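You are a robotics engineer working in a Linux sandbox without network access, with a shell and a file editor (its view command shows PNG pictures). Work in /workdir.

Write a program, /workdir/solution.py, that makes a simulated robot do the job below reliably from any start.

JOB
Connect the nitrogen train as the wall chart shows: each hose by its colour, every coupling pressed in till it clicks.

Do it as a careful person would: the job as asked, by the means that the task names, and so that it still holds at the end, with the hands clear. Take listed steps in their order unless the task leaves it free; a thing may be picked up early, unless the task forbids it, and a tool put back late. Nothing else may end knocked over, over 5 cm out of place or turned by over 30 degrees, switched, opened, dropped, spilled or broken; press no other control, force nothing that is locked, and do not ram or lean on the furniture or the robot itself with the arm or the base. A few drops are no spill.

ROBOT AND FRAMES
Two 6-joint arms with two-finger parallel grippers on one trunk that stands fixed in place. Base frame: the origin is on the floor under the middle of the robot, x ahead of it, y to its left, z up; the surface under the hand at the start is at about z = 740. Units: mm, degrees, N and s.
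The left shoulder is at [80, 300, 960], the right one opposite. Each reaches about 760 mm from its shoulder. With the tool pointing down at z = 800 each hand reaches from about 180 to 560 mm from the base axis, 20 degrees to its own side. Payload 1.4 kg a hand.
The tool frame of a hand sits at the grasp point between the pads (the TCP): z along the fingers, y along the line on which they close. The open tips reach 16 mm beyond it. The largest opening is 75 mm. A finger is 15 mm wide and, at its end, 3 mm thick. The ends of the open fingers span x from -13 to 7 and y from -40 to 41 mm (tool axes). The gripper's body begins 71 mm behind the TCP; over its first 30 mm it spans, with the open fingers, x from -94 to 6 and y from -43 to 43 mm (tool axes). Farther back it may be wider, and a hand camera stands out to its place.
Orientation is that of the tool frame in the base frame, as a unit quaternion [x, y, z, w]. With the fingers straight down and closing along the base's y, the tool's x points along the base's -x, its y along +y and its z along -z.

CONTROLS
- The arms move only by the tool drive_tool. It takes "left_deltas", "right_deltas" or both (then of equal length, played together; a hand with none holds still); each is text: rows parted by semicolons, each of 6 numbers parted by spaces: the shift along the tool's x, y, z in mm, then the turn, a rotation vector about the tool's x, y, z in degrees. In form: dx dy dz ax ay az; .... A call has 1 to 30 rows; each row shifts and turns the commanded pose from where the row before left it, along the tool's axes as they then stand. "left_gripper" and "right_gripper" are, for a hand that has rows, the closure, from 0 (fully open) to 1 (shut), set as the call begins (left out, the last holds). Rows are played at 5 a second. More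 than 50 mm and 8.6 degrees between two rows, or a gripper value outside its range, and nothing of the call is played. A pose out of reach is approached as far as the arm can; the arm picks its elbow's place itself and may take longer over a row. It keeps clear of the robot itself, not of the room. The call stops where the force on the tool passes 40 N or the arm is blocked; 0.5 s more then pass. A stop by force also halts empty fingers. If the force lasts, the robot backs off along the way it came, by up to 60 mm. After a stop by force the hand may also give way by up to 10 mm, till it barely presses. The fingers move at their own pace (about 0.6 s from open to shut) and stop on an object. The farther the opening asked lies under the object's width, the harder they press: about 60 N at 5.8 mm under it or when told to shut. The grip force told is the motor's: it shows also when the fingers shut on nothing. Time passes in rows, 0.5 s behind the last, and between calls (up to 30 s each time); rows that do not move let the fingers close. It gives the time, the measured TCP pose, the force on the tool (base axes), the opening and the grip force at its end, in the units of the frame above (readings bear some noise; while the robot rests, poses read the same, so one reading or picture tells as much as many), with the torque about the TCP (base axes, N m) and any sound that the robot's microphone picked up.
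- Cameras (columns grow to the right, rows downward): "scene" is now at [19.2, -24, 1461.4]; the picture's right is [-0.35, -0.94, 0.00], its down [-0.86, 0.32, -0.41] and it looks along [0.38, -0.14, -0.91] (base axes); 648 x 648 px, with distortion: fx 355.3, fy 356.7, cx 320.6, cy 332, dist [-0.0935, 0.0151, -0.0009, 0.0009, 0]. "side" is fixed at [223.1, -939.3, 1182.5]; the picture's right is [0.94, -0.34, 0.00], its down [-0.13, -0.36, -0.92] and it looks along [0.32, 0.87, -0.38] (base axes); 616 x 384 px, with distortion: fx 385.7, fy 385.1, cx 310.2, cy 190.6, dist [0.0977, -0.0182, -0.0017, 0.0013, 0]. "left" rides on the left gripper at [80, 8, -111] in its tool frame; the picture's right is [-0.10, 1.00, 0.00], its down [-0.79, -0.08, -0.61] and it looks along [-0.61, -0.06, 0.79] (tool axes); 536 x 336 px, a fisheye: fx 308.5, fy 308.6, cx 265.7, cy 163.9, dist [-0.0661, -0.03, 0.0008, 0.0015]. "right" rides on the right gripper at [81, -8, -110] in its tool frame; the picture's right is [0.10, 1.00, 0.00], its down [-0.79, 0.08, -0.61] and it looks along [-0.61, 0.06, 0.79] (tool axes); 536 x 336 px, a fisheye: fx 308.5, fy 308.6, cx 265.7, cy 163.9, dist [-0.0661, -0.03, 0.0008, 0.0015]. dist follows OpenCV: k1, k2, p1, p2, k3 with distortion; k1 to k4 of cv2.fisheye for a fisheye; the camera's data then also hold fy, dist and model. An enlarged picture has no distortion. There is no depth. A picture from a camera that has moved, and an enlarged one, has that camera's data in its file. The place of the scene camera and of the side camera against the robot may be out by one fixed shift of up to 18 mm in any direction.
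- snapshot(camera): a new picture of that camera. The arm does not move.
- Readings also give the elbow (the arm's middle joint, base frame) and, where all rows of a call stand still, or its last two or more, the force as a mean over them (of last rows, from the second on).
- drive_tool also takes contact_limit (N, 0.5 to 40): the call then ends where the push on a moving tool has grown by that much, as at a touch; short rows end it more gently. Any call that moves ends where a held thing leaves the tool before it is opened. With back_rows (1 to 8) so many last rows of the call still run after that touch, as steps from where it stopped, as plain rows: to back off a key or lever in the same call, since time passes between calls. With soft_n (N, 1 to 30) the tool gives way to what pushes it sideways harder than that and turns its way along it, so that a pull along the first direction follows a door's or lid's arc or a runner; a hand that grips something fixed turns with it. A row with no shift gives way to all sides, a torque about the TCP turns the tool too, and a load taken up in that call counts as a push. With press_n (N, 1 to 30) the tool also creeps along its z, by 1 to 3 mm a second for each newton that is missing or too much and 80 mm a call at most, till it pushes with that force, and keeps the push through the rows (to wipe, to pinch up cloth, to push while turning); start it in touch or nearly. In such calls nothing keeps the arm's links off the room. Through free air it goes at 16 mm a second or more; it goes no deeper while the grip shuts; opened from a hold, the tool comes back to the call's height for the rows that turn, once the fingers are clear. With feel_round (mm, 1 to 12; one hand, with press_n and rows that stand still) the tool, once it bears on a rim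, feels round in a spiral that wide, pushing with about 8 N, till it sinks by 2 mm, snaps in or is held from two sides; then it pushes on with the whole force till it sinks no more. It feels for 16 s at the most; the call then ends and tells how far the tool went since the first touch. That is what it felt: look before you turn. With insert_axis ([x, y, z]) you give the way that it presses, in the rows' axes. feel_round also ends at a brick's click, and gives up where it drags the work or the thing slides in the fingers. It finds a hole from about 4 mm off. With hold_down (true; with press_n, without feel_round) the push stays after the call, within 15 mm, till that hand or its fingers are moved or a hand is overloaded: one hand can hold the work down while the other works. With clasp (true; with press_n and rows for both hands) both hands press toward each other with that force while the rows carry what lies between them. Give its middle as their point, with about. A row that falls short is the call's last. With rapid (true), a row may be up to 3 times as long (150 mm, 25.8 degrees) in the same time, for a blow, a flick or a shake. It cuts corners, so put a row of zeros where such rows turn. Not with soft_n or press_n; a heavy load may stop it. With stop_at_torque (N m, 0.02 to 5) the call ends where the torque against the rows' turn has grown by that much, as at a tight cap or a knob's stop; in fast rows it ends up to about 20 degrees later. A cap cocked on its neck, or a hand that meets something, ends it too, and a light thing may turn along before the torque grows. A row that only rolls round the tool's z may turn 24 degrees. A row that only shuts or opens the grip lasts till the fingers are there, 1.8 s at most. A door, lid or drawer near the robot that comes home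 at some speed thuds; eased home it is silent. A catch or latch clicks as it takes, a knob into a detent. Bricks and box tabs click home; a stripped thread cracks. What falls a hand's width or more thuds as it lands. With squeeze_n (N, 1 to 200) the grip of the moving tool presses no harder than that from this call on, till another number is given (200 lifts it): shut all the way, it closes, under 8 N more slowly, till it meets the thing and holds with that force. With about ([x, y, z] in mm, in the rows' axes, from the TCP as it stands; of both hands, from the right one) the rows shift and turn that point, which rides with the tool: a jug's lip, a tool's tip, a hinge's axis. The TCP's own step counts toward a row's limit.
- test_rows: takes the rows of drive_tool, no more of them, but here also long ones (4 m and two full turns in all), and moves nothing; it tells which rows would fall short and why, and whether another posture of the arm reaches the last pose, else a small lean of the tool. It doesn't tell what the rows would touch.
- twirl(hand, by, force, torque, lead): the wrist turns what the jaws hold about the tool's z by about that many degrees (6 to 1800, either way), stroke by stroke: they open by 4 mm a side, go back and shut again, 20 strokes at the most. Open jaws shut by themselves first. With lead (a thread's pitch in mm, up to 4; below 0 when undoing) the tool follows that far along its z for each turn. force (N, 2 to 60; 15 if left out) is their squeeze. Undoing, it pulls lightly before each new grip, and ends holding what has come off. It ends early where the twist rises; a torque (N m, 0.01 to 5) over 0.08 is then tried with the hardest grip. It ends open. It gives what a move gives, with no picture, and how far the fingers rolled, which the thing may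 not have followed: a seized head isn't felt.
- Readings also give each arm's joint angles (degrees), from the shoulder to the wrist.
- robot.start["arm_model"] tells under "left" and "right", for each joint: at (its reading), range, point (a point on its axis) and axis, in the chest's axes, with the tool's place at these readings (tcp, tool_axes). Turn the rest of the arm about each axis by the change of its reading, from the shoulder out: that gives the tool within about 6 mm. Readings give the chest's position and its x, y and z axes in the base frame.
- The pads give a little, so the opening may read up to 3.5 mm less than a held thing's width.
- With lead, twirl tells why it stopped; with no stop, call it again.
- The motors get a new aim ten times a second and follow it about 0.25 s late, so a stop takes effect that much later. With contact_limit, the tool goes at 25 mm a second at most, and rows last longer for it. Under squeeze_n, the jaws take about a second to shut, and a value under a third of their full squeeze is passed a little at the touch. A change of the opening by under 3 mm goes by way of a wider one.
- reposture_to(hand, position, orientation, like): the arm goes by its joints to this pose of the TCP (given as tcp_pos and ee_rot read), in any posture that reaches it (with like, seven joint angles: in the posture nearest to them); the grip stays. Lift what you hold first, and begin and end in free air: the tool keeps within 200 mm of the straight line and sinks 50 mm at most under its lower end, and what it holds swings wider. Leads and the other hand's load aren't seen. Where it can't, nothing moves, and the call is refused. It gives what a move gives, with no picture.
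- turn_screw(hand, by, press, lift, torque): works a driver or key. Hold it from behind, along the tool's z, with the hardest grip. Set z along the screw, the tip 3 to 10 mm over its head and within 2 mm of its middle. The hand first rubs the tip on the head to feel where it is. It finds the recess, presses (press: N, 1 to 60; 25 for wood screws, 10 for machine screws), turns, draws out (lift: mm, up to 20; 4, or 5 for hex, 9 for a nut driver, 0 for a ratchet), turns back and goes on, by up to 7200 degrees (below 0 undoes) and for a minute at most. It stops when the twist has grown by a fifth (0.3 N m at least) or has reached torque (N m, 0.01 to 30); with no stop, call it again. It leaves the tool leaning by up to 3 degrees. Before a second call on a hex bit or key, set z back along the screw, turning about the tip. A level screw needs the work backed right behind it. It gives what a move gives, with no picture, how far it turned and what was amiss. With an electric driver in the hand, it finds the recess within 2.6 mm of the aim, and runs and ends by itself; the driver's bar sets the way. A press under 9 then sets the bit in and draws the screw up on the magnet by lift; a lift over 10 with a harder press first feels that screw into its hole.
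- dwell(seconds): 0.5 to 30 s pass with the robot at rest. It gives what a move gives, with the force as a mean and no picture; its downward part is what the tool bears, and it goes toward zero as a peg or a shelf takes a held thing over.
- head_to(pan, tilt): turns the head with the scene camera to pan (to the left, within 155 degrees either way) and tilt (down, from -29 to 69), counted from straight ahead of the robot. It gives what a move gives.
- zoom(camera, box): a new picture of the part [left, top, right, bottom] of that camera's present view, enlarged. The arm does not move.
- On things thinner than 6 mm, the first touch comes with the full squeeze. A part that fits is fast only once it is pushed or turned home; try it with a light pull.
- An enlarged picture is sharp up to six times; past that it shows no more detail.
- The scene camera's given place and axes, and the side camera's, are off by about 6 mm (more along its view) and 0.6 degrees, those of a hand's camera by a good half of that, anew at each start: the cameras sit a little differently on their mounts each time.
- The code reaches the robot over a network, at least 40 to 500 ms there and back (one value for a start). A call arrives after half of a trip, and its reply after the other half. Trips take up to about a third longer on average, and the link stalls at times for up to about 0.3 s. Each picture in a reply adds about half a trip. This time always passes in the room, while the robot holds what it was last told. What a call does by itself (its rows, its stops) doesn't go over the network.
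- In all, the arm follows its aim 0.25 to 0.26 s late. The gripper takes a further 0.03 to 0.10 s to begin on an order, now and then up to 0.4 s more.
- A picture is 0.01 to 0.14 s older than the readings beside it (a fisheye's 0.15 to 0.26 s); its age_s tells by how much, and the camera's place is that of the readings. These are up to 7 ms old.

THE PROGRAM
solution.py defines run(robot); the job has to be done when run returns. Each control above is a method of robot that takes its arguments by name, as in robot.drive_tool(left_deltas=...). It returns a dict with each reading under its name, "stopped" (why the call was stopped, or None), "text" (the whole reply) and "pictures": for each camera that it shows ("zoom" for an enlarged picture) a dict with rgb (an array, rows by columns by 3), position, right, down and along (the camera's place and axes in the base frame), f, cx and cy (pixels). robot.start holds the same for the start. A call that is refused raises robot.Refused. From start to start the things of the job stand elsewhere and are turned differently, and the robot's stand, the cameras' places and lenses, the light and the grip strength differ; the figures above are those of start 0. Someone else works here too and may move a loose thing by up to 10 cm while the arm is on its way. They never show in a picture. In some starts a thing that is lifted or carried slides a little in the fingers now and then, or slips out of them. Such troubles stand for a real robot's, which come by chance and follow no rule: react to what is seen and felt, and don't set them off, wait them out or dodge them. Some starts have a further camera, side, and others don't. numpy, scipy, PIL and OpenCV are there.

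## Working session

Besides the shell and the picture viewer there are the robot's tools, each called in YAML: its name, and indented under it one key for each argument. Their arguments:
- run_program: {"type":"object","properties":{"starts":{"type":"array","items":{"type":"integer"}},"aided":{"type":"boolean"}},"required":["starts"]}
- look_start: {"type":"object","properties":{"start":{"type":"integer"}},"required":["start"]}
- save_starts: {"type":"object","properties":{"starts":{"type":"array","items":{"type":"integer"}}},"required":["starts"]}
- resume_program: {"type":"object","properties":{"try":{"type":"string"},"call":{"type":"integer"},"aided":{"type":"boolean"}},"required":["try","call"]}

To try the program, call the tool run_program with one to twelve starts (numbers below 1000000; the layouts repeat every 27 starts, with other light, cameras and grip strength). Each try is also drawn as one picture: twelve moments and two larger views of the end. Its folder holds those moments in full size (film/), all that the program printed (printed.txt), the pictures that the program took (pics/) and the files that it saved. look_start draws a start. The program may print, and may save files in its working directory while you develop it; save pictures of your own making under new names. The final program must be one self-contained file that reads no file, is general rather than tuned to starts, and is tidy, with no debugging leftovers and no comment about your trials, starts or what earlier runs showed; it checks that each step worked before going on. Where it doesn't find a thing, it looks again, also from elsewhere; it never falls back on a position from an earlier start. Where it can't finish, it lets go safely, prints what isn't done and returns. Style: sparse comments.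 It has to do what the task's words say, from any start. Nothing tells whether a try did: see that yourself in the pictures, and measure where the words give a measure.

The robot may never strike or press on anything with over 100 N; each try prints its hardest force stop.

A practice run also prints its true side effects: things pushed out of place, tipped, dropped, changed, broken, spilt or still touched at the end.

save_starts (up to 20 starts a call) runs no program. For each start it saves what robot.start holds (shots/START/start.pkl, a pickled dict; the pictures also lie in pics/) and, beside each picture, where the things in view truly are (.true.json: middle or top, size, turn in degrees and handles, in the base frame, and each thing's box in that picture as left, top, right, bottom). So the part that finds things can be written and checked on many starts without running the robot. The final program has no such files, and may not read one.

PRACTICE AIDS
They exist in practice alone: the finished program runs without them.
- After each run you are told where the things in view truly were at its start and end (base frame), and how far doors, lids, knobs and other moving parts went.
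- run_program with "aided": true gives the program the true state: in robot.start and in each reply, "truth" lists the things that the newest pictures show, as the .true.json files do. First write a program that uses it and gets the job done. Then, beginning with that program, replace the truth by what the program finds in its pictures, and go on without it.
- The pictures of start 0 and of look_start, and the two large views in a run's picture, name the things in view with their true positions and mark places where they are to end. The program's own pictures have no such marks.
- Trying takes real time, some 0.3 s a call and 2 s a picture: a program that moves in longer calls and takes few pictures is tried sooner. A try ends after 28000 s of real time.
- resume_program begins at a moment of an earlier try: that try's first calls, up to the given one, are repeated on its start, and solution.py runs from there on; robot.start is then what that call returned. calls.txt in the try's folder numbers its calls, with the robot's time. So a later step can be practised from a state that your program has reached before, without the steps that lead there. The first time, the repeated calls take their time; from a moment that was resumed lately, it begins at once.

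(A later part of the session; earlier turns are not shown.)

```bash
cd /workdir && cat src/c_hose.py src/e_hand.py src/f_grasp.py
```

```text
STRIDE, HOSE_LENGTH = 5.0, 350.0


def meetings(a, b):
    """Where two lines cross: the index of the stretch on each, and the point."""
    u, v, offset = np.diff(a)[:, None], np.diff(b), b[:-1] - a[:-1, None]
    with np.errstate(all="ignore"):
        s, t = (offset / v).imag / (u / v).imag, (offset / u).imag / -(v / u).imag
    return [(i, j, a[i] + s[i, j] * u[i, 0]) for i, j in np.argwhere((s >= 0) & (s < 1) & (t >= 0) & (t < 1))]


def inside(line, points, inward):
    """How far points lie inside the loop of a line whose ends are carried on to the boxes."""
    outline = np.r_[line[0] + 300 * flat(inward), line, line[-1] + 300 * flat(inward)]
    outline = np.float32(lifted(outline, 0)[:, :2])
    return np.array([cv2.pointPolygonTest(outline, (float(p.real), float(p.imag)), True) for p in points])


class Hose:
    """A hose from the tip of its left coupling to that of its right one: line as it appears, points as it hangs."""

    LEAD = np.outer(np.arange(TIP, -COLLAR, -STRIDE), [1, 0, 0])

    def __init__(self, bench, ends, middle, score):
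        self.bench, self.colour, self.score = bench, ends[0].colour, score
        first, second = (bench.apparent(apply(end.T, self.LEAD)) for end in ends)
        line = np.r_[first, middle, second[::-1]]
        steps = np.diff(line)
        turning = np.angle(steps[1:] / steps[:-1]).sum()
        self.ends, self.line = (list(ends), line) if turning > 0 else (list(ends[::-1]), line[::-1])
        self.loose = [end for end in self.ends if end.port is None]
        self.free = np.min([self.from_end(end) + (1e3 if end.port is None else -TIP - COLLAR) for end in self.ends], 0)
        sag, reach = (36, 300) if self.loose else (17, 175)
        z = PORT_Z - sag * np.sin(np.pi / 2 * np.clip(self.free / reach, 0, 1)) ** 2
        self.points = on_level(bench.eye, lifted(self.line, AXIS_Z), z)

    def partner(self, end):
        return self.ends[end is self.ends[0]]

    def side(self, end):
        return 1 if end is self.ends[0] else -1

    def from_end(self, end):
        """The length along the hose from an end's tip to each point."""
        lengths = np.r_[0, np.cumsum(np.abs(np.diff(self.line)))]
        return lengths if end is self.ends[0] else lengths[-1] - lengths

    def frame(self, end, station):
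        """The level pose on a coupling or its hose, at a station counted forward from the sleeve's middle."""
        if station > -COLLAR:
            return end.T @ shift(station)
        near = np.abs(self.from_end(end) - TIP + station) < 11
        points = self.points[near][np.argsort(self.from_end(end)[near])]
        return level(np.r_[points.mean(0)[:2], AXIS_Z - 1], np.angle(flat(points[0] - points[-1]), deg=True))

    def height(self, end, station):
        return np.interp(TIP - station, *np.array(sorted(zip(self.from_end(end), self.points[:, 2]))).T)

    def showing_at(self, point):
        return self.bench.at(self.bench.shares[self.colour], np.array([point]))[0]

    def showing(self, index, point):
        """How clearly this hose shows at a point of its line."""
        if min(index, len(self.line) - 2 - index) < (TIP - HEX) / STRIDE:
            return 0.45
        way = self.line[index + 1] - self.line[index]
        return self.bench.at(self.bench.shares[self.colour], point + way / abs(way) * np.arange(-2, 3)).mean()

    def crossings(self, other):
        """The indices on this line and on the other's where this hose lies over the other."""
        return [(i, j) for i, j, point in meetings(self.line, other.line)
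                if self.showing(i, point) - other.showing(j, point) > 0.2]

    def rest_on(self, other):
        """Lifts the points of this hose where it lies over another."""
        lengths, z = self.from_end(self.ends[0]), self.points[:, 2]
        for i, j in self.crossings(other):
            spans = np.clip([lengths[i] - TIP, lengths[-1] - lengths[i] - TIP], 20, 130)
            share = np.clip(np.abs(lengths - lengths[i]) / np.where(lengths < lengths[i], *spans), 0, 1)
            z = np.maximum(z, 746 + (other.points[j, 2] + 6 - 746) * np.cos(np.pi / 2 * share) ** 2)
        self.points = on_level(self.bench.eye, lifted(self.line, AXIS_Z), z)

    def upper_end(self):
        """Where the hose crosses itself, the end whose part runs on top, unshaded by the other."""
        def shade(index, point):
            way = self.line[index + 1] - self.line[index]
            return self.bench.at(self.bench.image.max(2), point + way / abs(way) * np.arange(-7, 8)).min()

        for i, j, point in meetings(self.line, self.line):
            if j > i + 3:
                return self.ends[int(shade(j, point) > shade(i, point))]
        return None


class Tracer:
    """Finds the hose of one colour by following it from its couplings."""

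    def __init__(self, bench, colour):
        self.bench, self.colour = bench, colour
        others = np.max([share * (name != colour) for name, share in bench.shares.items()], 0)
        unknown = bench.hidden | (np.arange(len(others))[:, None] > bench.depth - 6) * (colour == "black")
        self.support = np.max([1.2 * cv2.GaussianBlur(bench.shares[colour], (0, 0), 2.2),
                               0.5 * cv2.GaussianBlur(others, (0, 0), 1.5), np.float32(0.5 * unknown)], 0)

    def follow(self, end, count):
        """The likeliest ways on from a coupling: their points, last directions and scores."""
        points = self.bench.apparent(apply(end.T, [[-COLLAR, 0, 0]]))[:, None]
        way, bend, score = -np.exp(1j * np.radians([end.heading])), np.zeros(1), np.zeros(1)
        for _ in range(count):
            parent, change = (g.ravel() for g in np.meshgrid(np.arange(len(score)), [0, 1.5, -1.5, 4, -4, 9, -9]))
            bend = bend[parent] + change
            way = way[parent] * np.exp(1j * np.radians(bend))
            point = points[parent, -1] + STRIDE * way
            gain = self.bench.at(self.support, point)
            score = score[parent] + gain - (change / 12) ** 2 - (bend / 45) ** 2
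            order = np.argsort(-score)
            cells = np.round(np.c_[point.real, point.imag, 8 * np.angle(way)] / np.where(gain > 0.55, 1.2, 2.5)[:, None])
            keep = order[np.sort(np.unique(cells[order] @ [1e8, 1e4, 1], return_index=True)[1])[:700]]
            points, way, bend, score = np.c_[points[parent[keep]], point[keep]], way[keep], bend[keep], score[keep]
        return points, way, score / count

    def joined(self, ends, halves):
        (a, way_a, score_a), (b, way_b, score_b) = halves
        join, bend = (b[:, -1] - a[:, -1, None]) / way_a[:, None], np.angle(-way_b / way_a[:, None])
        misfit = ((join.real - 22) / 14) ** 2 + ((join.imag - join.real * bend / 2) / 2.5) ** 2 + (bend / 0.5) ** 2
        scores = (score_a[:, None] + score_b - misfit / a.shape[1]) / 2
        i, j = np.unravel_index(scores.argmax(), scores.shape)
        return Hose(self.bench, ends, np.r_[a[i], b[j, ::-1]], scores[i, j])

    def hose(self, seated):
        """The hose with these couplings in ports, or None. An end that is out of sight has the score 0."""
        taken = [self.bench.apparent(end.place) for end in seated]
        found = [end for end in self.bench.couplings(self.colour) if all(abs(flat(end.place) - p) > 20 for p in taken)]
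        ends = seated + found[:2 * (2 - len(seated))]
        halves = [self.follow(end, int(HOSE_LENGTH / 2 / STRIDE) - 2) for end in ends]
        hoses = [self.joined((ends[i], ends[j]), (halves[i], halves[j]))
                 for i, j in combinations(range(len(ends)), 2) if i == 0 or not seated]
        best = max(hoses, key=lambda hose: hose.score + 0.5 * sum(end.score for end in hose.ends), default=None)
        if len(seated) == 2 or best and best.score > 0.35:
            return best
        if not ends or ends[0].score < 0.7:
            return None
        points, way, score = (part[0] for part in self.follow(ends[0], int(HOSE_LENGTH / STRIDE)))
        unseen = Coupling(self.colour, level(lifted(points[-1] + COLLAR * way, AXIS_Z), np.angle(way, deg=True)), 0)
        return Hose(self.bench, (ends[0], unseen), points[:-1], score)


def fingertip(views, guess, side):
    """The pixel of a dark finger's tip, from the views that show it against a light ground, or None."""
    u, v = corner = np.round(guess).astype(int) - 22
    crops = np.array([view.rgb[v:v + 48, u:u + 45].max(2) for view in views], np.float32)
    weights = np.maximum(np.percentile(crops[:, 8:32], 40, (1, 2)) / np.percentile(crops[:, -4:], 8, (1, 2)) - 1.3, 0)
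    if np.count_nonzero(weights) < 2:
        return None
    area = cv2.resize(np.average(crops, 0, np.minimum(weights, 0.5)), None, fx=4, fy=4, interpolation=cv2.INTER_CUBIC)
    row, column = np.mgrid[-16:40, -36:37]
    wedge = np.float32((row < 0) | (side * column < -10 - 0.1 * row) | (side * column > 4 + 0.75 * row))
    match = cv2.matchTemplate(area, cv2.GaussianBlur(wedge, (0, 0), 2), cv2.TM_CCOEFF_NORMED)
    i, j = np.unravel_index(match.argmax(), match.shape)
    return corner + (np.array([j + 36, i + 18]) - 1.5) / 4 if match[i, j] > 0.85 else None


class Hand(Arm):
    """An arm that calibrates itself on the port rings and the fingertips that its camera sees."""

    def __init__(self, link, side):
        super().__init__(link, side)
        self.row, self.sightings, self.tips, self.finds = None, [], None, []

    def camera(self):
        return self.tool() @ self.mount()

    def snapshot(self):
        view = self.link.snapshot(self.side)
        view.T = self.camera()
        return view

    def zoom(self, point, half):
        """An enlarged picture round a point."""
        view = self.link.zoom(self.side, self.whole, self.whole.project(point, self.camera()), half)
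        view.T = self.camera()
        return view

    def rings(self, view, band, least):
        y = apply(inv(self.row.T), view.T[:3, 3])[1]
        return ring_peaks([view], self.row.face(y + 300, PORT_Z + band, 600, 2 * band), least)[0]

    def match(self, spots, reach):
        """Pairs ring sightings with ports, allowing for a common shift along the row."""
        shifts = (spots[:, None] - self.row.ports) @ self.row.left
        best = (0.0, [], [])
        for i, j in np.argwhere(np.abs(shifts) < reach):
            room = 4 + 0.002 * reach * np.abs((spots - spots[i]) @ self.row.left)
            which, ports = np.nonzero(np.abs(shifts - shifts[i, j]) < room[:, None])
            best = max(best, (len(which) - 0.9 * abs(shifts[i, j]) / reach, which, ports), key=lambda b: b[0])
        return best[1:]

    def refit(self):
        q, ports, pixels = (np.concatenate(part) for part in zip(*self.sightings))

        def misfit(errors):
            mount = self.mount(errors)
            T = self.modelled(q, errors) @ mount
            rings = self.whole.pixels(np.einsum("nij,ni->nj", T[:, :3, :3], ports - T[:, :3, 3])) - pixels
            tips = self.whole.project(self.tips[0], mount) - self.tips[1]
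            rings = rings / (1 + (rings ** 2).sum(1, keepdims=True) / 2) ** 0.25
            return np.r_[rings.ravel(), 5 * tips.ravel(), errors / SPREAD]

        fit = least_squares(misfit, self.errors, x_scale=SPREAD)
        self.errors = fit.x
        return np.median(np.abs(fit.fun[:2 * len(q)]))

    def note(self, q, view, spots, reach):
        which, ports = self.match(spots, reach)
        if len(which):
            self.sightings.append((np.tile(q, (len(which), 1)), self.row.ports[ports], view.project(spots[which])))
        return len(which)

    def calibrate(self, shots):
        """Fits the arm's errors to snapshots, given as (joint readings, view), taken with open fingers."""
        y = self.reading("gripper_width") / 2 + 1.6
        tips = np.array([[7, y, 16], [7, -y, 16]])
        views = [view for _, view in shots]
        pixels = [fingertip(views, self.whole.project(tip, self.given_mount), np.sign(tip[1])) for tip in tips]
        if pixels[0] is None or pixels[1] is None:
            return False
        self.tips, self.errors = (tips, np.array(pixels)), np.zeros(len(SPREAD))
        for band, reach, least, fewest in ((80, 60, 0.72, 3), (35, 20, 0.8, 1)):
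            self.sightings = []
            for q, view in shots:
                view.T = self.modelled(q, self.errors) @ self.mount()
                spots = self.rings(view, band, least)
                if len(spots) >= fewest:
                    self.note(q, view, spots, reach)
            if len(self.sightings) < 3:
                return False
            misfit = self.refit()
        return misfit < 1.0 and len(self.sightings) >= 4

    def locate(self):
        """Corrects the tool's pose here by the rings in view."""
        self.local = np.zeros(6)
        view = self.snapshot()
        spots = self.rings(view, 25, 0.82)
        if self.note(self.joints(), view, spots[np.abs(spots[:, 2] - PORT_Z) < 7], 7):
            self.refit()
            _, ports, pixels = self.sightings[-1]
            T, mount = self.tool(), self.mount()
            self.local = least_squares(
                lambda d: np.r_[(view.project(ports, nudged(T, d) @ mount) - pixels).ravel() / 0.5,
                                d / [1, 1, 1, 0.2, 0.2, 0.2]], self.local, loss="soft_l1").x
            view.T = self.camera()
        return view


TILT, APEX, CARRY_Z = 44.0, np.array([7.0, 0, 16]), PORT_Z + 27
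SLEEVE, NUT = -3.0, 12.0
FINGER = np.array([[x, 0.0, z] for z in range(16, -72, -8) for x in np.linspace(7, -13 - 0.93 * (16 - z), 2 + (16 - z) // 8)])
BODY = np.array([[x, y, z] for y in (-45, 0, 45) for x, z in
                 ((7, -71), (-45, -71), (-94, -71), (-94, -101), (-125, -150), (-125, -210))]
                + [[x, y, z] for x in (62, 98) for y in (-28, 0, 28) for z in (-96, -126)], float)


def outline(opening):
    """Points on the hand's surface, in the tool's frame."""
    thickness = 3 + 0.3 * (16 - FINGER[:, 2:])
    return np.vstack([BODY] + [FINGER + [0, side, 0] * (opening / 2 + share * thickness)
                               for side in (1, -1) for share in (0, 1)])


def holding(tilt, turn=0.0):
    """The tool's pose in the level frame of the place that it grasps."""
    R = attitude(turn, tilt)
    lead = 8 * max(0, 1 - (tilt / TILT) ** 2)
    return pose(R, [0, 0, -5.0] - rot([0, 0, turn]) @ [lead, 0, 0] - R @ APEX)


def stiffness(free):
    """A measure of how hard a hose resists a push, so far from the coupling that holds it."""
    return 0.2 + (45 / np.maximum(free, 15)) ** 3


@dataclass
class Grasp:
    """Shut fingers come down at the offset sweep and push hanging hoses aside; they leave by the offset retreat."""

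    hand: Hand
    coupling: Coupling
    station: float
    frame: np.ndarray
    tilt: float = TILT
    turn: float = 0.0
    opening: float = 30.0
    cost: float = 0.0
    sweep: complex = None
    retreat: complex = 0j

    def tool(self, offset=0j, height=0.0):
        return self.frame @ shift(offset.real, offset.imag, height) @ holding(self.tilt, self.turn)

    def held(self):
        """The coupling's pose in the tool's frame, once the pads have squared it up."""
        return inv(self.frame @ holding(self.tilt, 180 * round(self.turn / 180))) @ self.coupling.T

    def on_hose(self):
        return self.station < -COLLAR


class Layout:
    """What one look at the bench tells about the room for the hands."""

    def __init__(self, bench, hoses, wanted):
        self.bench, self.row, self.hoses, self.wanted, self.dearest = bench, bench.row, hoses, wanted, np.inf
        for upper, lower in permutations(hoses.values(), 2):
            if upper.loose:
                upper.rest_on(lower)
        self.taken = [end.port for hose in hoses.values() for end in hose.ends if end.port is not None]

    def clearance(self, T, opening):
        """The hand's least distance from the boxes, their columns and the couplings in their ports."""
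        points = apply(inv(self.row.T) @ T, outline(opening))
        gaps = [np.min(-points[points[:, 2] < 950, 0], initial=99)]
        low = points[points[:, 2] < PORT_Z + 12]
        for y in self.row.y[self.taken]:
            gaps.append(np.min(np.maximum(-low[:, 0] - 38, np.abs(low[:, 1] - y) - 9), initial=99))
        return min(gaps)

    def reaches(self, hand, T, opening):
        return (self.clearance(T, opening) > 4 and hand.solve(T, margin=3) is not None
                and hand.solve(raised(T, 55), margin=3) is not None and hand.spares_robot(T))

    def serves(self, hand, port):
        return all(hand.solve(self.row.before(port, ahead, up) @ shift(SLEEVE) @ holding(TILT), margin=5) is not None
                   for ahead, up in ((-15, 0), (40, 30)))

    def apart_from(self, end, station):
        """Each hose with a mask of its points, but for the stretch from this end to well past a station."""
        return [(hose, hose.from_end(end) > max(140, 75 - station) if end in hose.ends else np.ones(len(hose.line), bool))
                for hose in self.hoses.values()]

    def obstacles(self, end, station=0):
        """A picture of what lies on the bench besides this end."""
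        image = np.zeros(self.bench.hoses.shape, np.float32)
        for hose, mask in self.apart_from(end, station):
            uv = np.int32(8 * self.bench.pixels(flat(hose.points)))
            for i in np.flatnonzero(mask[1:] & mask[:-1] & (hose.points[1:, 2] < 755)):
                cv2.line(image, uv[i], uv[i + 1], 1, 5, shift=3)
            for other in hose.loose:
                if other is not end:
                    corners = apply(other.T, [[-HEX, -8, 0], [COLLAR, -8, 0], [COLLAR, 8, 0], [-HEX, 8, 0]])
                    cv2.fillConvexPoly(image, np.int32(8 * self.bench.pixels(flat(corners))), 2, shift=3)
        return image

    def clutter(self, image, frames, tilt, opening):
        """The area of other things where the fingers come down and close, for each (x, y, heading)."""
        length, width = 7 if tilt > 35 else 11, opening / 2 + 4.5
        return self.bench.sample(image, frames, patch((-length, length), (-width, width))).mean(1) * 4 * length * width

    def ways_in(self, end, frame, station, opening):
        """Ways past the hoses that hang over a grasp: cost, sweep and retreat."""
        parts = [(hose.points[mask], hose.free[mask]) for hose, mask in self.apart_from(end, station)]
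        points, free = (np.concatenate(part) for part in zip(*parts))
        points, free = flat(apply(inv(frame), points[points[:, 2] >= 755])), free[points[:, 2] >= 755]

        def retreat(start):
            nose = TIP + 8 - station if station > -60 else 30
            over = (points - start)[(np.abs((points - start).imag) < 14) & (np.abs((points - start).real - nose / 2) < nose / 2)]
            return start.imag * 1j + min(start.real, 0) - np.max(nose - over.real, initial=0)

        length, width = 16, opening / 2 + 11
        if not np.any((np.abs(points.real) < length) & (np.abs(points.imag) < width)):
            return [(0.1 * abs(retreat(0j)), None, retreat(0j))]
        ways = []
        for way in np.exp(1j * np.radians(np.arange(0, 360, 30))):
            lead = next((s for s in range(0, 50, 8) if np.abs(points - 5 - s * way).min() > 16), None)
            if lead is not None:
                turned, depth = points / way, length * abs(way.real) + width * abs(way.imag)
                pushed = ((np.abs(turned.imag) < length * abs(way.imag) + width * abs(way.real))
                          & (turned.real < lead) & (turned.real > -depth))
                push = np.max((turned.real[pushed] + depth) * stiffness(free[pushed]), initial=0)
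                ways.append((4 + push + 0.1 * (lead + abs(retreat(lead * way))), lead * way, retreat(lead * way)))
        return sorted(ways, key=lambda option: option[0])[:4]

    def grasps(self, end, hands, stations, tilts, turns, tried):
        """The grasps that look possible, the best first."""
        hose, found = self.hoses[end.colour], []
        for station in stations:
            frame, image = hose.frame(end, station), self.obstacles(end, station)
            if end.score == 0 and hose.showing_at(flat(frame[:3, 3])) < 0.5:
                continue
            ways = {opening: self.ways_in(end, frame, station, opening) for opening in (15, 22, 25, 32, 36)}
            for tilt, turn in product(tilts, turns):
                openings = (22, 15) if station < -COLLAR else (32, 25) if turn % 180 == 0 else (36,)
                place = [*frame[:2, 3], np.angle(flat(frame[:3, 0]), deg=True) + turn]
                area, opening = min((self.clutter(image, place, tilt, opening)[0] + 6 * i, opening)
                                    for i, opening in enumerate(openings))
                cost = area + 0.3 * abs(wrap(2 * turn)) + 0.4 * abs(station - SLEEVE) + 0.1 * abs(tilt - TILT)
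                found += [Grasp(hand, end, station, frame, tilt, turn, opening,
                                cost + extra - 0.02 * hand.sign * end.place[1], sweep, retreat)
                          for hand in hands for extra, sweep, retreat in ways[opening]
                          if sweep is None or station > -30 or hose.height(end, station) < 753]
        for grasp in found:
            for earlier in tried:
                if np.linalg.norm(earlier.frame[:3, 3] - grasp.frame[:3, 3]) < 35:
                    apart = np.linalg.norm(gap(earlier.tool(), grasp.tool()) / [8, 8, 8, 14, 14, 14])
                    grasp.cost += (30 if earlier.hand is grasp.hand else 15) * np.exp(-apart ** 2 / 2)
        for grasp in sorted(found, key=lambda g: g.cost):
            stops = [(grasp.tool(offset, height), opening) for offset, height, opening in
                     ((0j, 0, grasp.opening), (grasp.sweep, 17, 0), (grasp.retreat or None, 4, 15)) if offset is not None]
            if grasp.cost < self.dearest and all(self.reaches(grasp.hand, *stop) for stop in stops):
                yield grasp
```

```bash
cd /workdir && cat src/g_plan.py src/g_plug.py
```

```text
class Planner(Layout):
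    """Chooses the next move so that the hoses stay untangled and their loose ends within reach."""

    def __init__(self, bench, hoses, wanted, hands, tried):
        super().__init__(bench, hoses, wanted)
        self.hands, self.tried = hands, tried
        self.open = [colour for colour, hose in hoses.items() if hose.loose]
        self.over = {(a, b): [i for i, _ in hoses[a].crossings(hoses[b])] for a, b in permutations(hoses, 2)}

    def pairs(self, colour):
        """The loose ends of a hose, each with its port."""
        return list(zip(self.hoses[colour].loose, (port for port in self.wanted[colour] if port not in self.taken)))

    def way(self, end, port):
        return np.array([flat(end.place), self.bench.apparent(self.row.before(port, 30)[:3, 3])])

    def crosses(self, end, way, hose):
        """How often an end that takes a way passes over a hose, or in front of its tips."""
        line = hose.line
        if end in hose.ends:
            line = line[hose.from_end(end) > 120]
        tips = [flat(other.place) + flat(self.row.inward) * np.array([30, 200]) for other in hose.loose if other is not end]
        return sum(len(meetings(way, part)) for part in [line, *tips])

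    def hooked(self, end, port):
        """Whether this end will be carried over a hose that it runs under."""
        return any(self.over[colour, end.colour] and self.crosses(end, self.way(end, port), hose)
                   for colour, hose in self.hoses.items() if colour != end.colour)

    def room(self, end, port):
        """How far a port lies to this end's own side of its partner; with too little room the hose gets twisted."""
        hose = self.hoses[end.colour]
        return hose.side(end) * (self.row.y[port] - self.row.along(hose.partner(end).place))

    def dragged(self, end, port):
        """About where the partner of this end will lie once this one is plugged in."""
        room = self.room(end, port)
        aside = -self.hoses[end.colour].side(end) * np.clip(room + 20, 80, 150)
        return flat(self.row.before(port, 60 if room > 150 else 40, aside=aside)[:3, 3])

    def arch(self, colour):
        """The line of a hose once it is plugged in."""
        if colour in self.hoses and not self.hoses[colour].loose:
            return flat(self.hoses[colour].points)
        a, b = self.row.y[list(self.wanted[colour])]
        angles = np.linspace(0, np.pi, 80)
        across, out = np.sign(np.cos(angles)) * np.abs(np.cos(angles)) ** 0.83, np.abs(np.sin(angles)) ** 0.83
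        x, y = -37 - max(40, 219 - 0.51 * abs(a - b)) * out, (a + b + (a - b) * across) / 2
        return flat(apply(self.row.T, lifted(np.r_[a * 1j - 10, x + 1j * y, b * 1j - 10], 0)))

    def overhang(self, colour, places):
        """How much a hose, once plugged in, will hinder grasps at these places."""
        arch = self.arch(colour)
        free = np.minimum(np.abs(arch - arch[0]), np.abs(arch - arch[-1])) - 27
        return (np.maximum(32 - np.abs(places[:, None] - arch), 0) * stiffness(free + 15)).max(1)

    def hindrance(self, colour, earlier):
        """The cost of plugging a hose after the earlier ones and before the rest."""
        pairs, cost, hooks = self.pairs(colour), 0, Counter()
        for other in earlier:
            first, last = self.wanted[other]
            within = inside(self.arch(other), [flat(end.place) for end, _ in pairs], self.row.inward) > -10
            leaving = [port for (_, port), inner in zip(pairs, within) if inner and not first < port < last]
            hooks.update(leaving)
            cost += (15 if within.all() and len(leaving) == 1 else 60) * bool(leaving)
        starts = []
        for end, port in pairs:
            places = np.array([flat(end.place), self.dragged(end, port)])[:len(pairs)]
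            starts.append(40 * hooks[port] * (len(pairs) - 1) + min(30, max(0, 40 - self.room(end, port)))
                          + sum(np.minimum(self.overhang(other, places), 60).sum() for other in earlier))
        for other in set(self.open) - earlier - {colour}:
            if self.over[other, colour]:
                cost += 15 + 80 * any(self.crosses(end, self.way(end, port), self.hoses[other]) for end, port in pairs)
        return cost + min(starts)

    def ranking(self):
        """For each open hose, the cost of the best order that begins with it."""
        @cache
        def rest(done):
            return {colour: self.hindrance(colour, done) + min(rest(done | {colour}).values(), default=0)
                    for colour in self.open if colour not in done}

        return rest(frozenset(self.hoses) - set(self.open))

    def for_plugging(self, end, port):
        hands = [hand for hand in self.hands if self.serves(hand, port)]
        stations = (SLEEVE, -6.0, 1.0) if end.score else ()
        return next(((grasp, port) for grasp in self.grasps(end, hands, stations, (TILT,), (0, 18, -18), self.tried)), None)

    def for_pressing(self, end):
        hands = [hand for hand in self.hands if self.serves(hand, end.port)]
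        hands.sort(key=lambda hand: -hand.sign * end.place[1])
        return Grasp(hands[0], end, SLEEVE, end.T @ shift(SLEEVE)) if hands else None

    def for_shifting(self, end, port, beside=None, loop=None):
        """A grasp, and a place from where the end is easier to plug in, or one inside the loop of another hose."""
        stations = ((SLEEVE, NUT) if end.score else ()) + (-26, -45, -70, -100)
        spots = self.spots(end, port, beside, loop)
        for grasp in islice(self.grasps(end, self.hands, stations, (TILT, 30, 15, 0), (0, 20, -20, 180), self.tried), 12):
            for T in spots:
                if self.reaches(grasp.hand, T @ inv(grasp.held()), grasp.opening):
                    return grasp, T
        return None

    def for_drawing(self, end):
        """A grasp far back on the hose, and a goal that draws the end out of a tight place along its hose."""
        hose = self.hoses[end.colour]
        anchor = apply(hose.partner(end).T, [-COLLAR, 0, 0])
        for grasp in islice(self.grasps(end, self.hands, (-70, -100, -135, -170), (TILT, 30, 15, 0), (0, 180), self.tried), 12):
            frame = grasp.frame @ shift(-55)
            T = frame @ inv(grasp.frame) @ end.T
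            if (np.linalg.norm(frame[:3, 3] - anchor) < HOSE_LENGTH + grasp.station - 25
                    and self.reaches(grasp.hand, T @ inv(grasp.held()), grasp.opening)):
                return grasp, T
        return None

    def spots(self, end, port, beside, loop):
        """Places to lay an end at, the best first. They keep to its own side of its partner and of the port beside."""
        hose = self.hoses[end.colour]
        partner = hose.partner(end).place
        turns = (0, 20, -20) if loop is None else (0, 20, -20, 40, -40)
        frames = np.array([[*apply(self.row.T, [-ahead, self.row.along(end.place) + y, 0])[:2], self.row.yaw + turn]
                           for ahead in range(55, 200, 12) for y in range(-168, 170, 12) for turn in turns])
        places, image = flat(frames), self.obstacles(end)
        way, y = np.abs(places - flat(end.place)), self.row.along(lifted(places, 0))
        cost = (self.clutter(image, frames - [3, 0, 0], TILT, 44) + 0.3 * np.abs(frames[:, 2] - self.row.yaw) + 0.25 * way
                + 0.5 * self.bench.sample(image, frames, patch((-40, TIP), (-8, 8), 2)).mean(1) * 1100
                + 0.08 * np.abs(places - flat(self.row.ports[port])) + 50 * (way < 25)
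                + np.maximum(0, np.abs(places - flat(partner)) - 230)
                + 1.5 * np.maximum(0, 40 - hose.side(end) * (y - self.row.along(partner))))
        if beside is not None:
            cost += 3 * np.maximum(0, 55 - hose.side(end) * (y - self.row.y[beside]))
        if loop is None:
            cost += 2 * np.maximum(0, 370 - frames[:, 0])
            cost += sum(self.overhang(colour, places) * (0.3 if colour in self.open else 1)
                        for colour in self.hoses if colour != end.colour)
        else:
            along = np.exp(1j * np.radians(frames[:, 2]))
            depth = np.min([inside(loop.line, places + s * along, self.row.inward) for s in (-35, 0, TIP)], 0)
            cost += 8 * np.maximum(0, 14 - depth) + 1000 * (depth < 0)
        order = np.argsort(cost)[:200]
        for i in order:
            way = np.array([flat(end.place), places[i]])
            cost[i] += 60 * sum(self.crosses(end, way, other) for other in self.hoses.values()
                                if other is not loop and not (other is hose and hose.upper_end() is end))
        hands = [hand for hand in self.hands if self.serves(hand, port)]
        spots = (level([*frames[i, :2], AXIS_Z], frames[i, 2]) for i in order[np.argsort(cost[order])] if cost[i] < 1000)
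        return list(islice((T for T in spots if loop or any(self.reaches(hand, T @ shift(SLEEVE) @ holding(TILT), 32)
                                                            for hand in hands)), 25))

    def links(self):
        """The ends that are to be laid into another hose's loop, to free two hoses that are hooked into each other."""
        for a, b in permutations(self.hoses, 2):
            upper, lower = self.hoses[a], self.hoses[b]
            over, under = self.over[a, b], [i for _, i in lower.crossings(upper)]
            if len(over) == len(under) == 1 and len(upper.loose) == len(lower.loose) == 2:
                for end, port in self.pairs(a):
                    lengths = upper.from_end(end)
                    way = np.array([flat(end.place), lower.line[len(lower.line) // 4:-len(lower.line) // 4].mean()])
                    if lengths[over[0]] < lengths[under[0]] and not self.crosses(end, way, upper):
                        yield lengths[over[0]], end, port, lower

    def threading(self, grasp, port):
        """Poses that lead a coupling nose first past its port, so that its hose runs through without hooking."""
        end = grasp.coupling
        if not (self.hooked(end, port) or grasp.sweep is not None):
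            return []
        hose = self.hoses[end.colour]
        y, goal = self.row.along(end.place), self.row.y[port]
        slack = 285 - self.room(end, port) if len(hose.loose) == 1 else 15
        sign = np.sign(goal - y)
        if abs(goal - y) < 45:
            return []
        for beyond, turn in ((60, 62), (40, 62), (40, 50), (20, 50), (0, 40), (0, 25)):
            far = goal + sign * np.clip(slack, 0, beyond)
            poses = [level(apply(self.row.T, [-ahead, aside, CARRY_Z]), self.row.yaw + sign * turn)
                     for ahead, aside in ((np.clip(self.row.ahead(end.place), 75, 100), y + 25 * sign), (75, far))]
            if all(self.clearance(T @ inv(grasp.held()), 15) > 4 and grasp.hand.solve(T @ inv(grasp.held()), margin=4) is not None
                   for T in poses):
                return poses
        return []

    def lift(self, grasp, z):
        """The poses by which a coupling comes out from under hanging hoses and up to a height."""
        poses = [grasp.tool(grasp.retreat, 4) @ grasp.held()]
        back = max(0, 65 - self.row.ahead(poses[0][:3, 3])) if z > PORT_Z else 0
        return poses + [nudged(poses[0], np.r_[(z - poses[0][2, 3]) * UP - back * self.row.inward, 0, 0, 0])]

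    def route_to_port(self, grasp, port):
        return [*self.lift(grasp, CARRY_Z), *self.threading(grasp, port),
                self.row.before(port, 30, CARRY_Z - PORT_Z), self.row.before(port, 26, -6)]

    def route_to_spot(self, grasp, spot):
        way = np.linspace(flat(grasp.frame[:3, 3]), flat((spot @ inv(grasp.coupling.T) @ grasp.frame)[:3, 3]), 12)[:, None]
        hanging = np.concatenate([hose.points[mask & (hose.points[:, 2] >= 755)]
                                  for hose, mask in self.apart_from(grasp.coupling, grasp.station)])
        z = CARRY_Z if np.any(np.abs(way - flat(hanging)) < 35) else AXIS_Z + 24
        return [*self.lift(grasp, z), raised(spot, z - AXIS_Z), raised(spot, 2)]

    def options(self, colour):
        """The cost of each way to go on with a hose, and the function that works it out."""
        hose, pairs = self.hoses[colour], self.pairs(colour)
        upper = hose.upper_end()
        for (end, port), other in zip(pairs, pairs[::-1]):
            cost, room = 0, self.room(end, port)
            if len(pairs) == 2:
                place = np.array([self.dragged(end, port)])
                cost = (80 * (upper not in (None, end)) + 70 * self.hooked(end, port) + 0.3 * np.clip(55 - room, 0, 200)
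                        + 0.04 * abs(self.row.along(end.place) - self.row.y[port])
                        + sum(min(self.overhang(done, place)[0], 40) for done in self.hoses if done not in self.open))
            yield cost + 120 * (room < 25), partial(self.for_plugging, end, port)
            if room < 25 and upper is None:
                yield cost + 25, partial(self.for_shifting, *other, beside=port)
            else:
                yield cost + 35, partial(self.for_shifting, end, port)
            yield cost + 70, partial(self.for_drawing, end)

    def next_move(self, setbacks, dearest):
        """A grasp up to a cost and its goal, which is a port or a place on the bench; or None."""
        self.dearest = dearest
        for _, end, port, loop in sorted(self.links(), key=lambda link: link[0]):
            if setbacks[end.colour] < 1.5 and (move := self.for_shifting(end, port, loop=loop)):
                return move
        ranks = self.ranking()
        for colour in sorted(ranks, key=lambda c: ranks[c] + 25 * setbacks[c] + 100 * len(self.hoses[c].loose)):
            best, least = None, np.inf
            for cost, plan in sorted(self.options(colour), key=lambda option: option[0]):
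                if cost - 5 < least and (move := plan()) and cost + move[0].cost < least:
                    best, least = move, cost + move[0].cost
            if best:
                return best
        return None


PUSHES = ((21, 0), (24, 5), (26, -4), (29, 2))


class Insertion:
    """A held coupling at its port. Offsets from the port's axis are aside + i up, as the hand reckons them."""

    def __init__(self, hand, held, port):
        self.hand, self.held, self.port, self.row = hand, held, port, hand.row
        self.tip, self.offset = apply(held, [TIP, 0, 0]), 0j

    def at(self, deep, rock=0, aside=0):
        T = self.row.before(self.port, -deep, self.offset.imag, self.offset.real + self.hand.sign * aside)
        return T @ shift(TIP - 6) @ pose(rot([0, -rock, 0]), [0, 0, 0]) @ shift(6 - TIP) @ inv(self.held)

    def depth(self):
        return self.row.depth(self.hand.tool() @ self.held)

    def off_axis(self):
        d = apply(self.hand.tool(), self.tip) - self.row.ports[self.port]
        return complex(d @ self.row.left, d[2])

    def push(self, *stages):
        """Pushes through stages (pose, force), which a stop may cut short, and returns the depth."""
        with suppress(Trouble):
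            self.hand.press(*((T, force * self.row.inward) for T, force in stages))
        if self.hand.reading("gripper_width") < 11:
            raise Trouble("the coupling slipped out of the fingers")
        return self.depth()

    def press_home(self, touch, pushes=PUSHES):
        """Presses harder and harder, rocking a little, till the latch clicks."""
        for force, rock in pushes:
            # The push is eased off within the call, as a call that ends in it counts as blocked.
            home = self.at(touch + 9 + 0.25 * force, rock)
            depth = self.push((self.at(touch + 7, rock), 8), (home, force), (home, force + 0.1), (self.at(touch + 9, rock), 0))
            if self.hand.link.heard("snap", "click") or depth < touch + 4:
                break

    def probe(self):
        """Tries the hole with a light push and, if the stem goes in, presses on. Returns the offset tried."""
        hand = self.hand
        hand.move(self.at(-15, aside=7), step=6)
        hand.creep(self.at(-9, aside=3), 0.9)
        hand.creep(self.at(-4), 0.6)
        load = hand.load
        hand.move(self.at(3), step=2.5)
        hand.load = load
        touch = self.push((self.at(max(self.depth(), 1) + 2), 3))
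        tried = self.off_axis()
        if self.push((self.at(touch + 6), 12), (self.at(touch + 6), 12.1), (self.at(touch + 5), 7)) - touch > 2.3:
            self.press_home(touch)
        else:
            self.push((self.at(touch), 0))
        return tried

    def seek(self):
        """Tries where the hole is likeliest, given this hand's earlier finds and the misses so far."""
        hand = self.hand
        self.offset, drift = sum(hand.finds) / (len(hand.finds) + 0.7), 0j
        places = self.offset + flat(patch((-10, 10), (-10, 10), 0.5)).reshape(41, 41)
        odds = (1 + ((places - self.offset).real / 4.5) ** 2 + ((places - self.offset).imag / 5.5) ** 2) ** -3
        hand.settle(nudged(self.at(-26), np.r_[-7 * UP, 0, 0, 0]), [5, 2.5, 3], self.tip, tries=4)
        hand.locate()
        hand.link.sounds.clear()
        for _ in range(12):
            tried = self.probe()
            if hand.link.heard("snap", "click"):
                hand.finds.append(tried)
                return True
            hand.move(self.at(-6), step=5)
            odds *= 1 - 0.85 / (1 + (np.abs(places - tried) / 2.3) ** 6)
            drift += 0.4 * (tried - self.offset - drift)
            self.offset = places.flat[cv2.GaussianBlur(odds, (0, 0), 2.5).argmax()] - drift
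        return False
```

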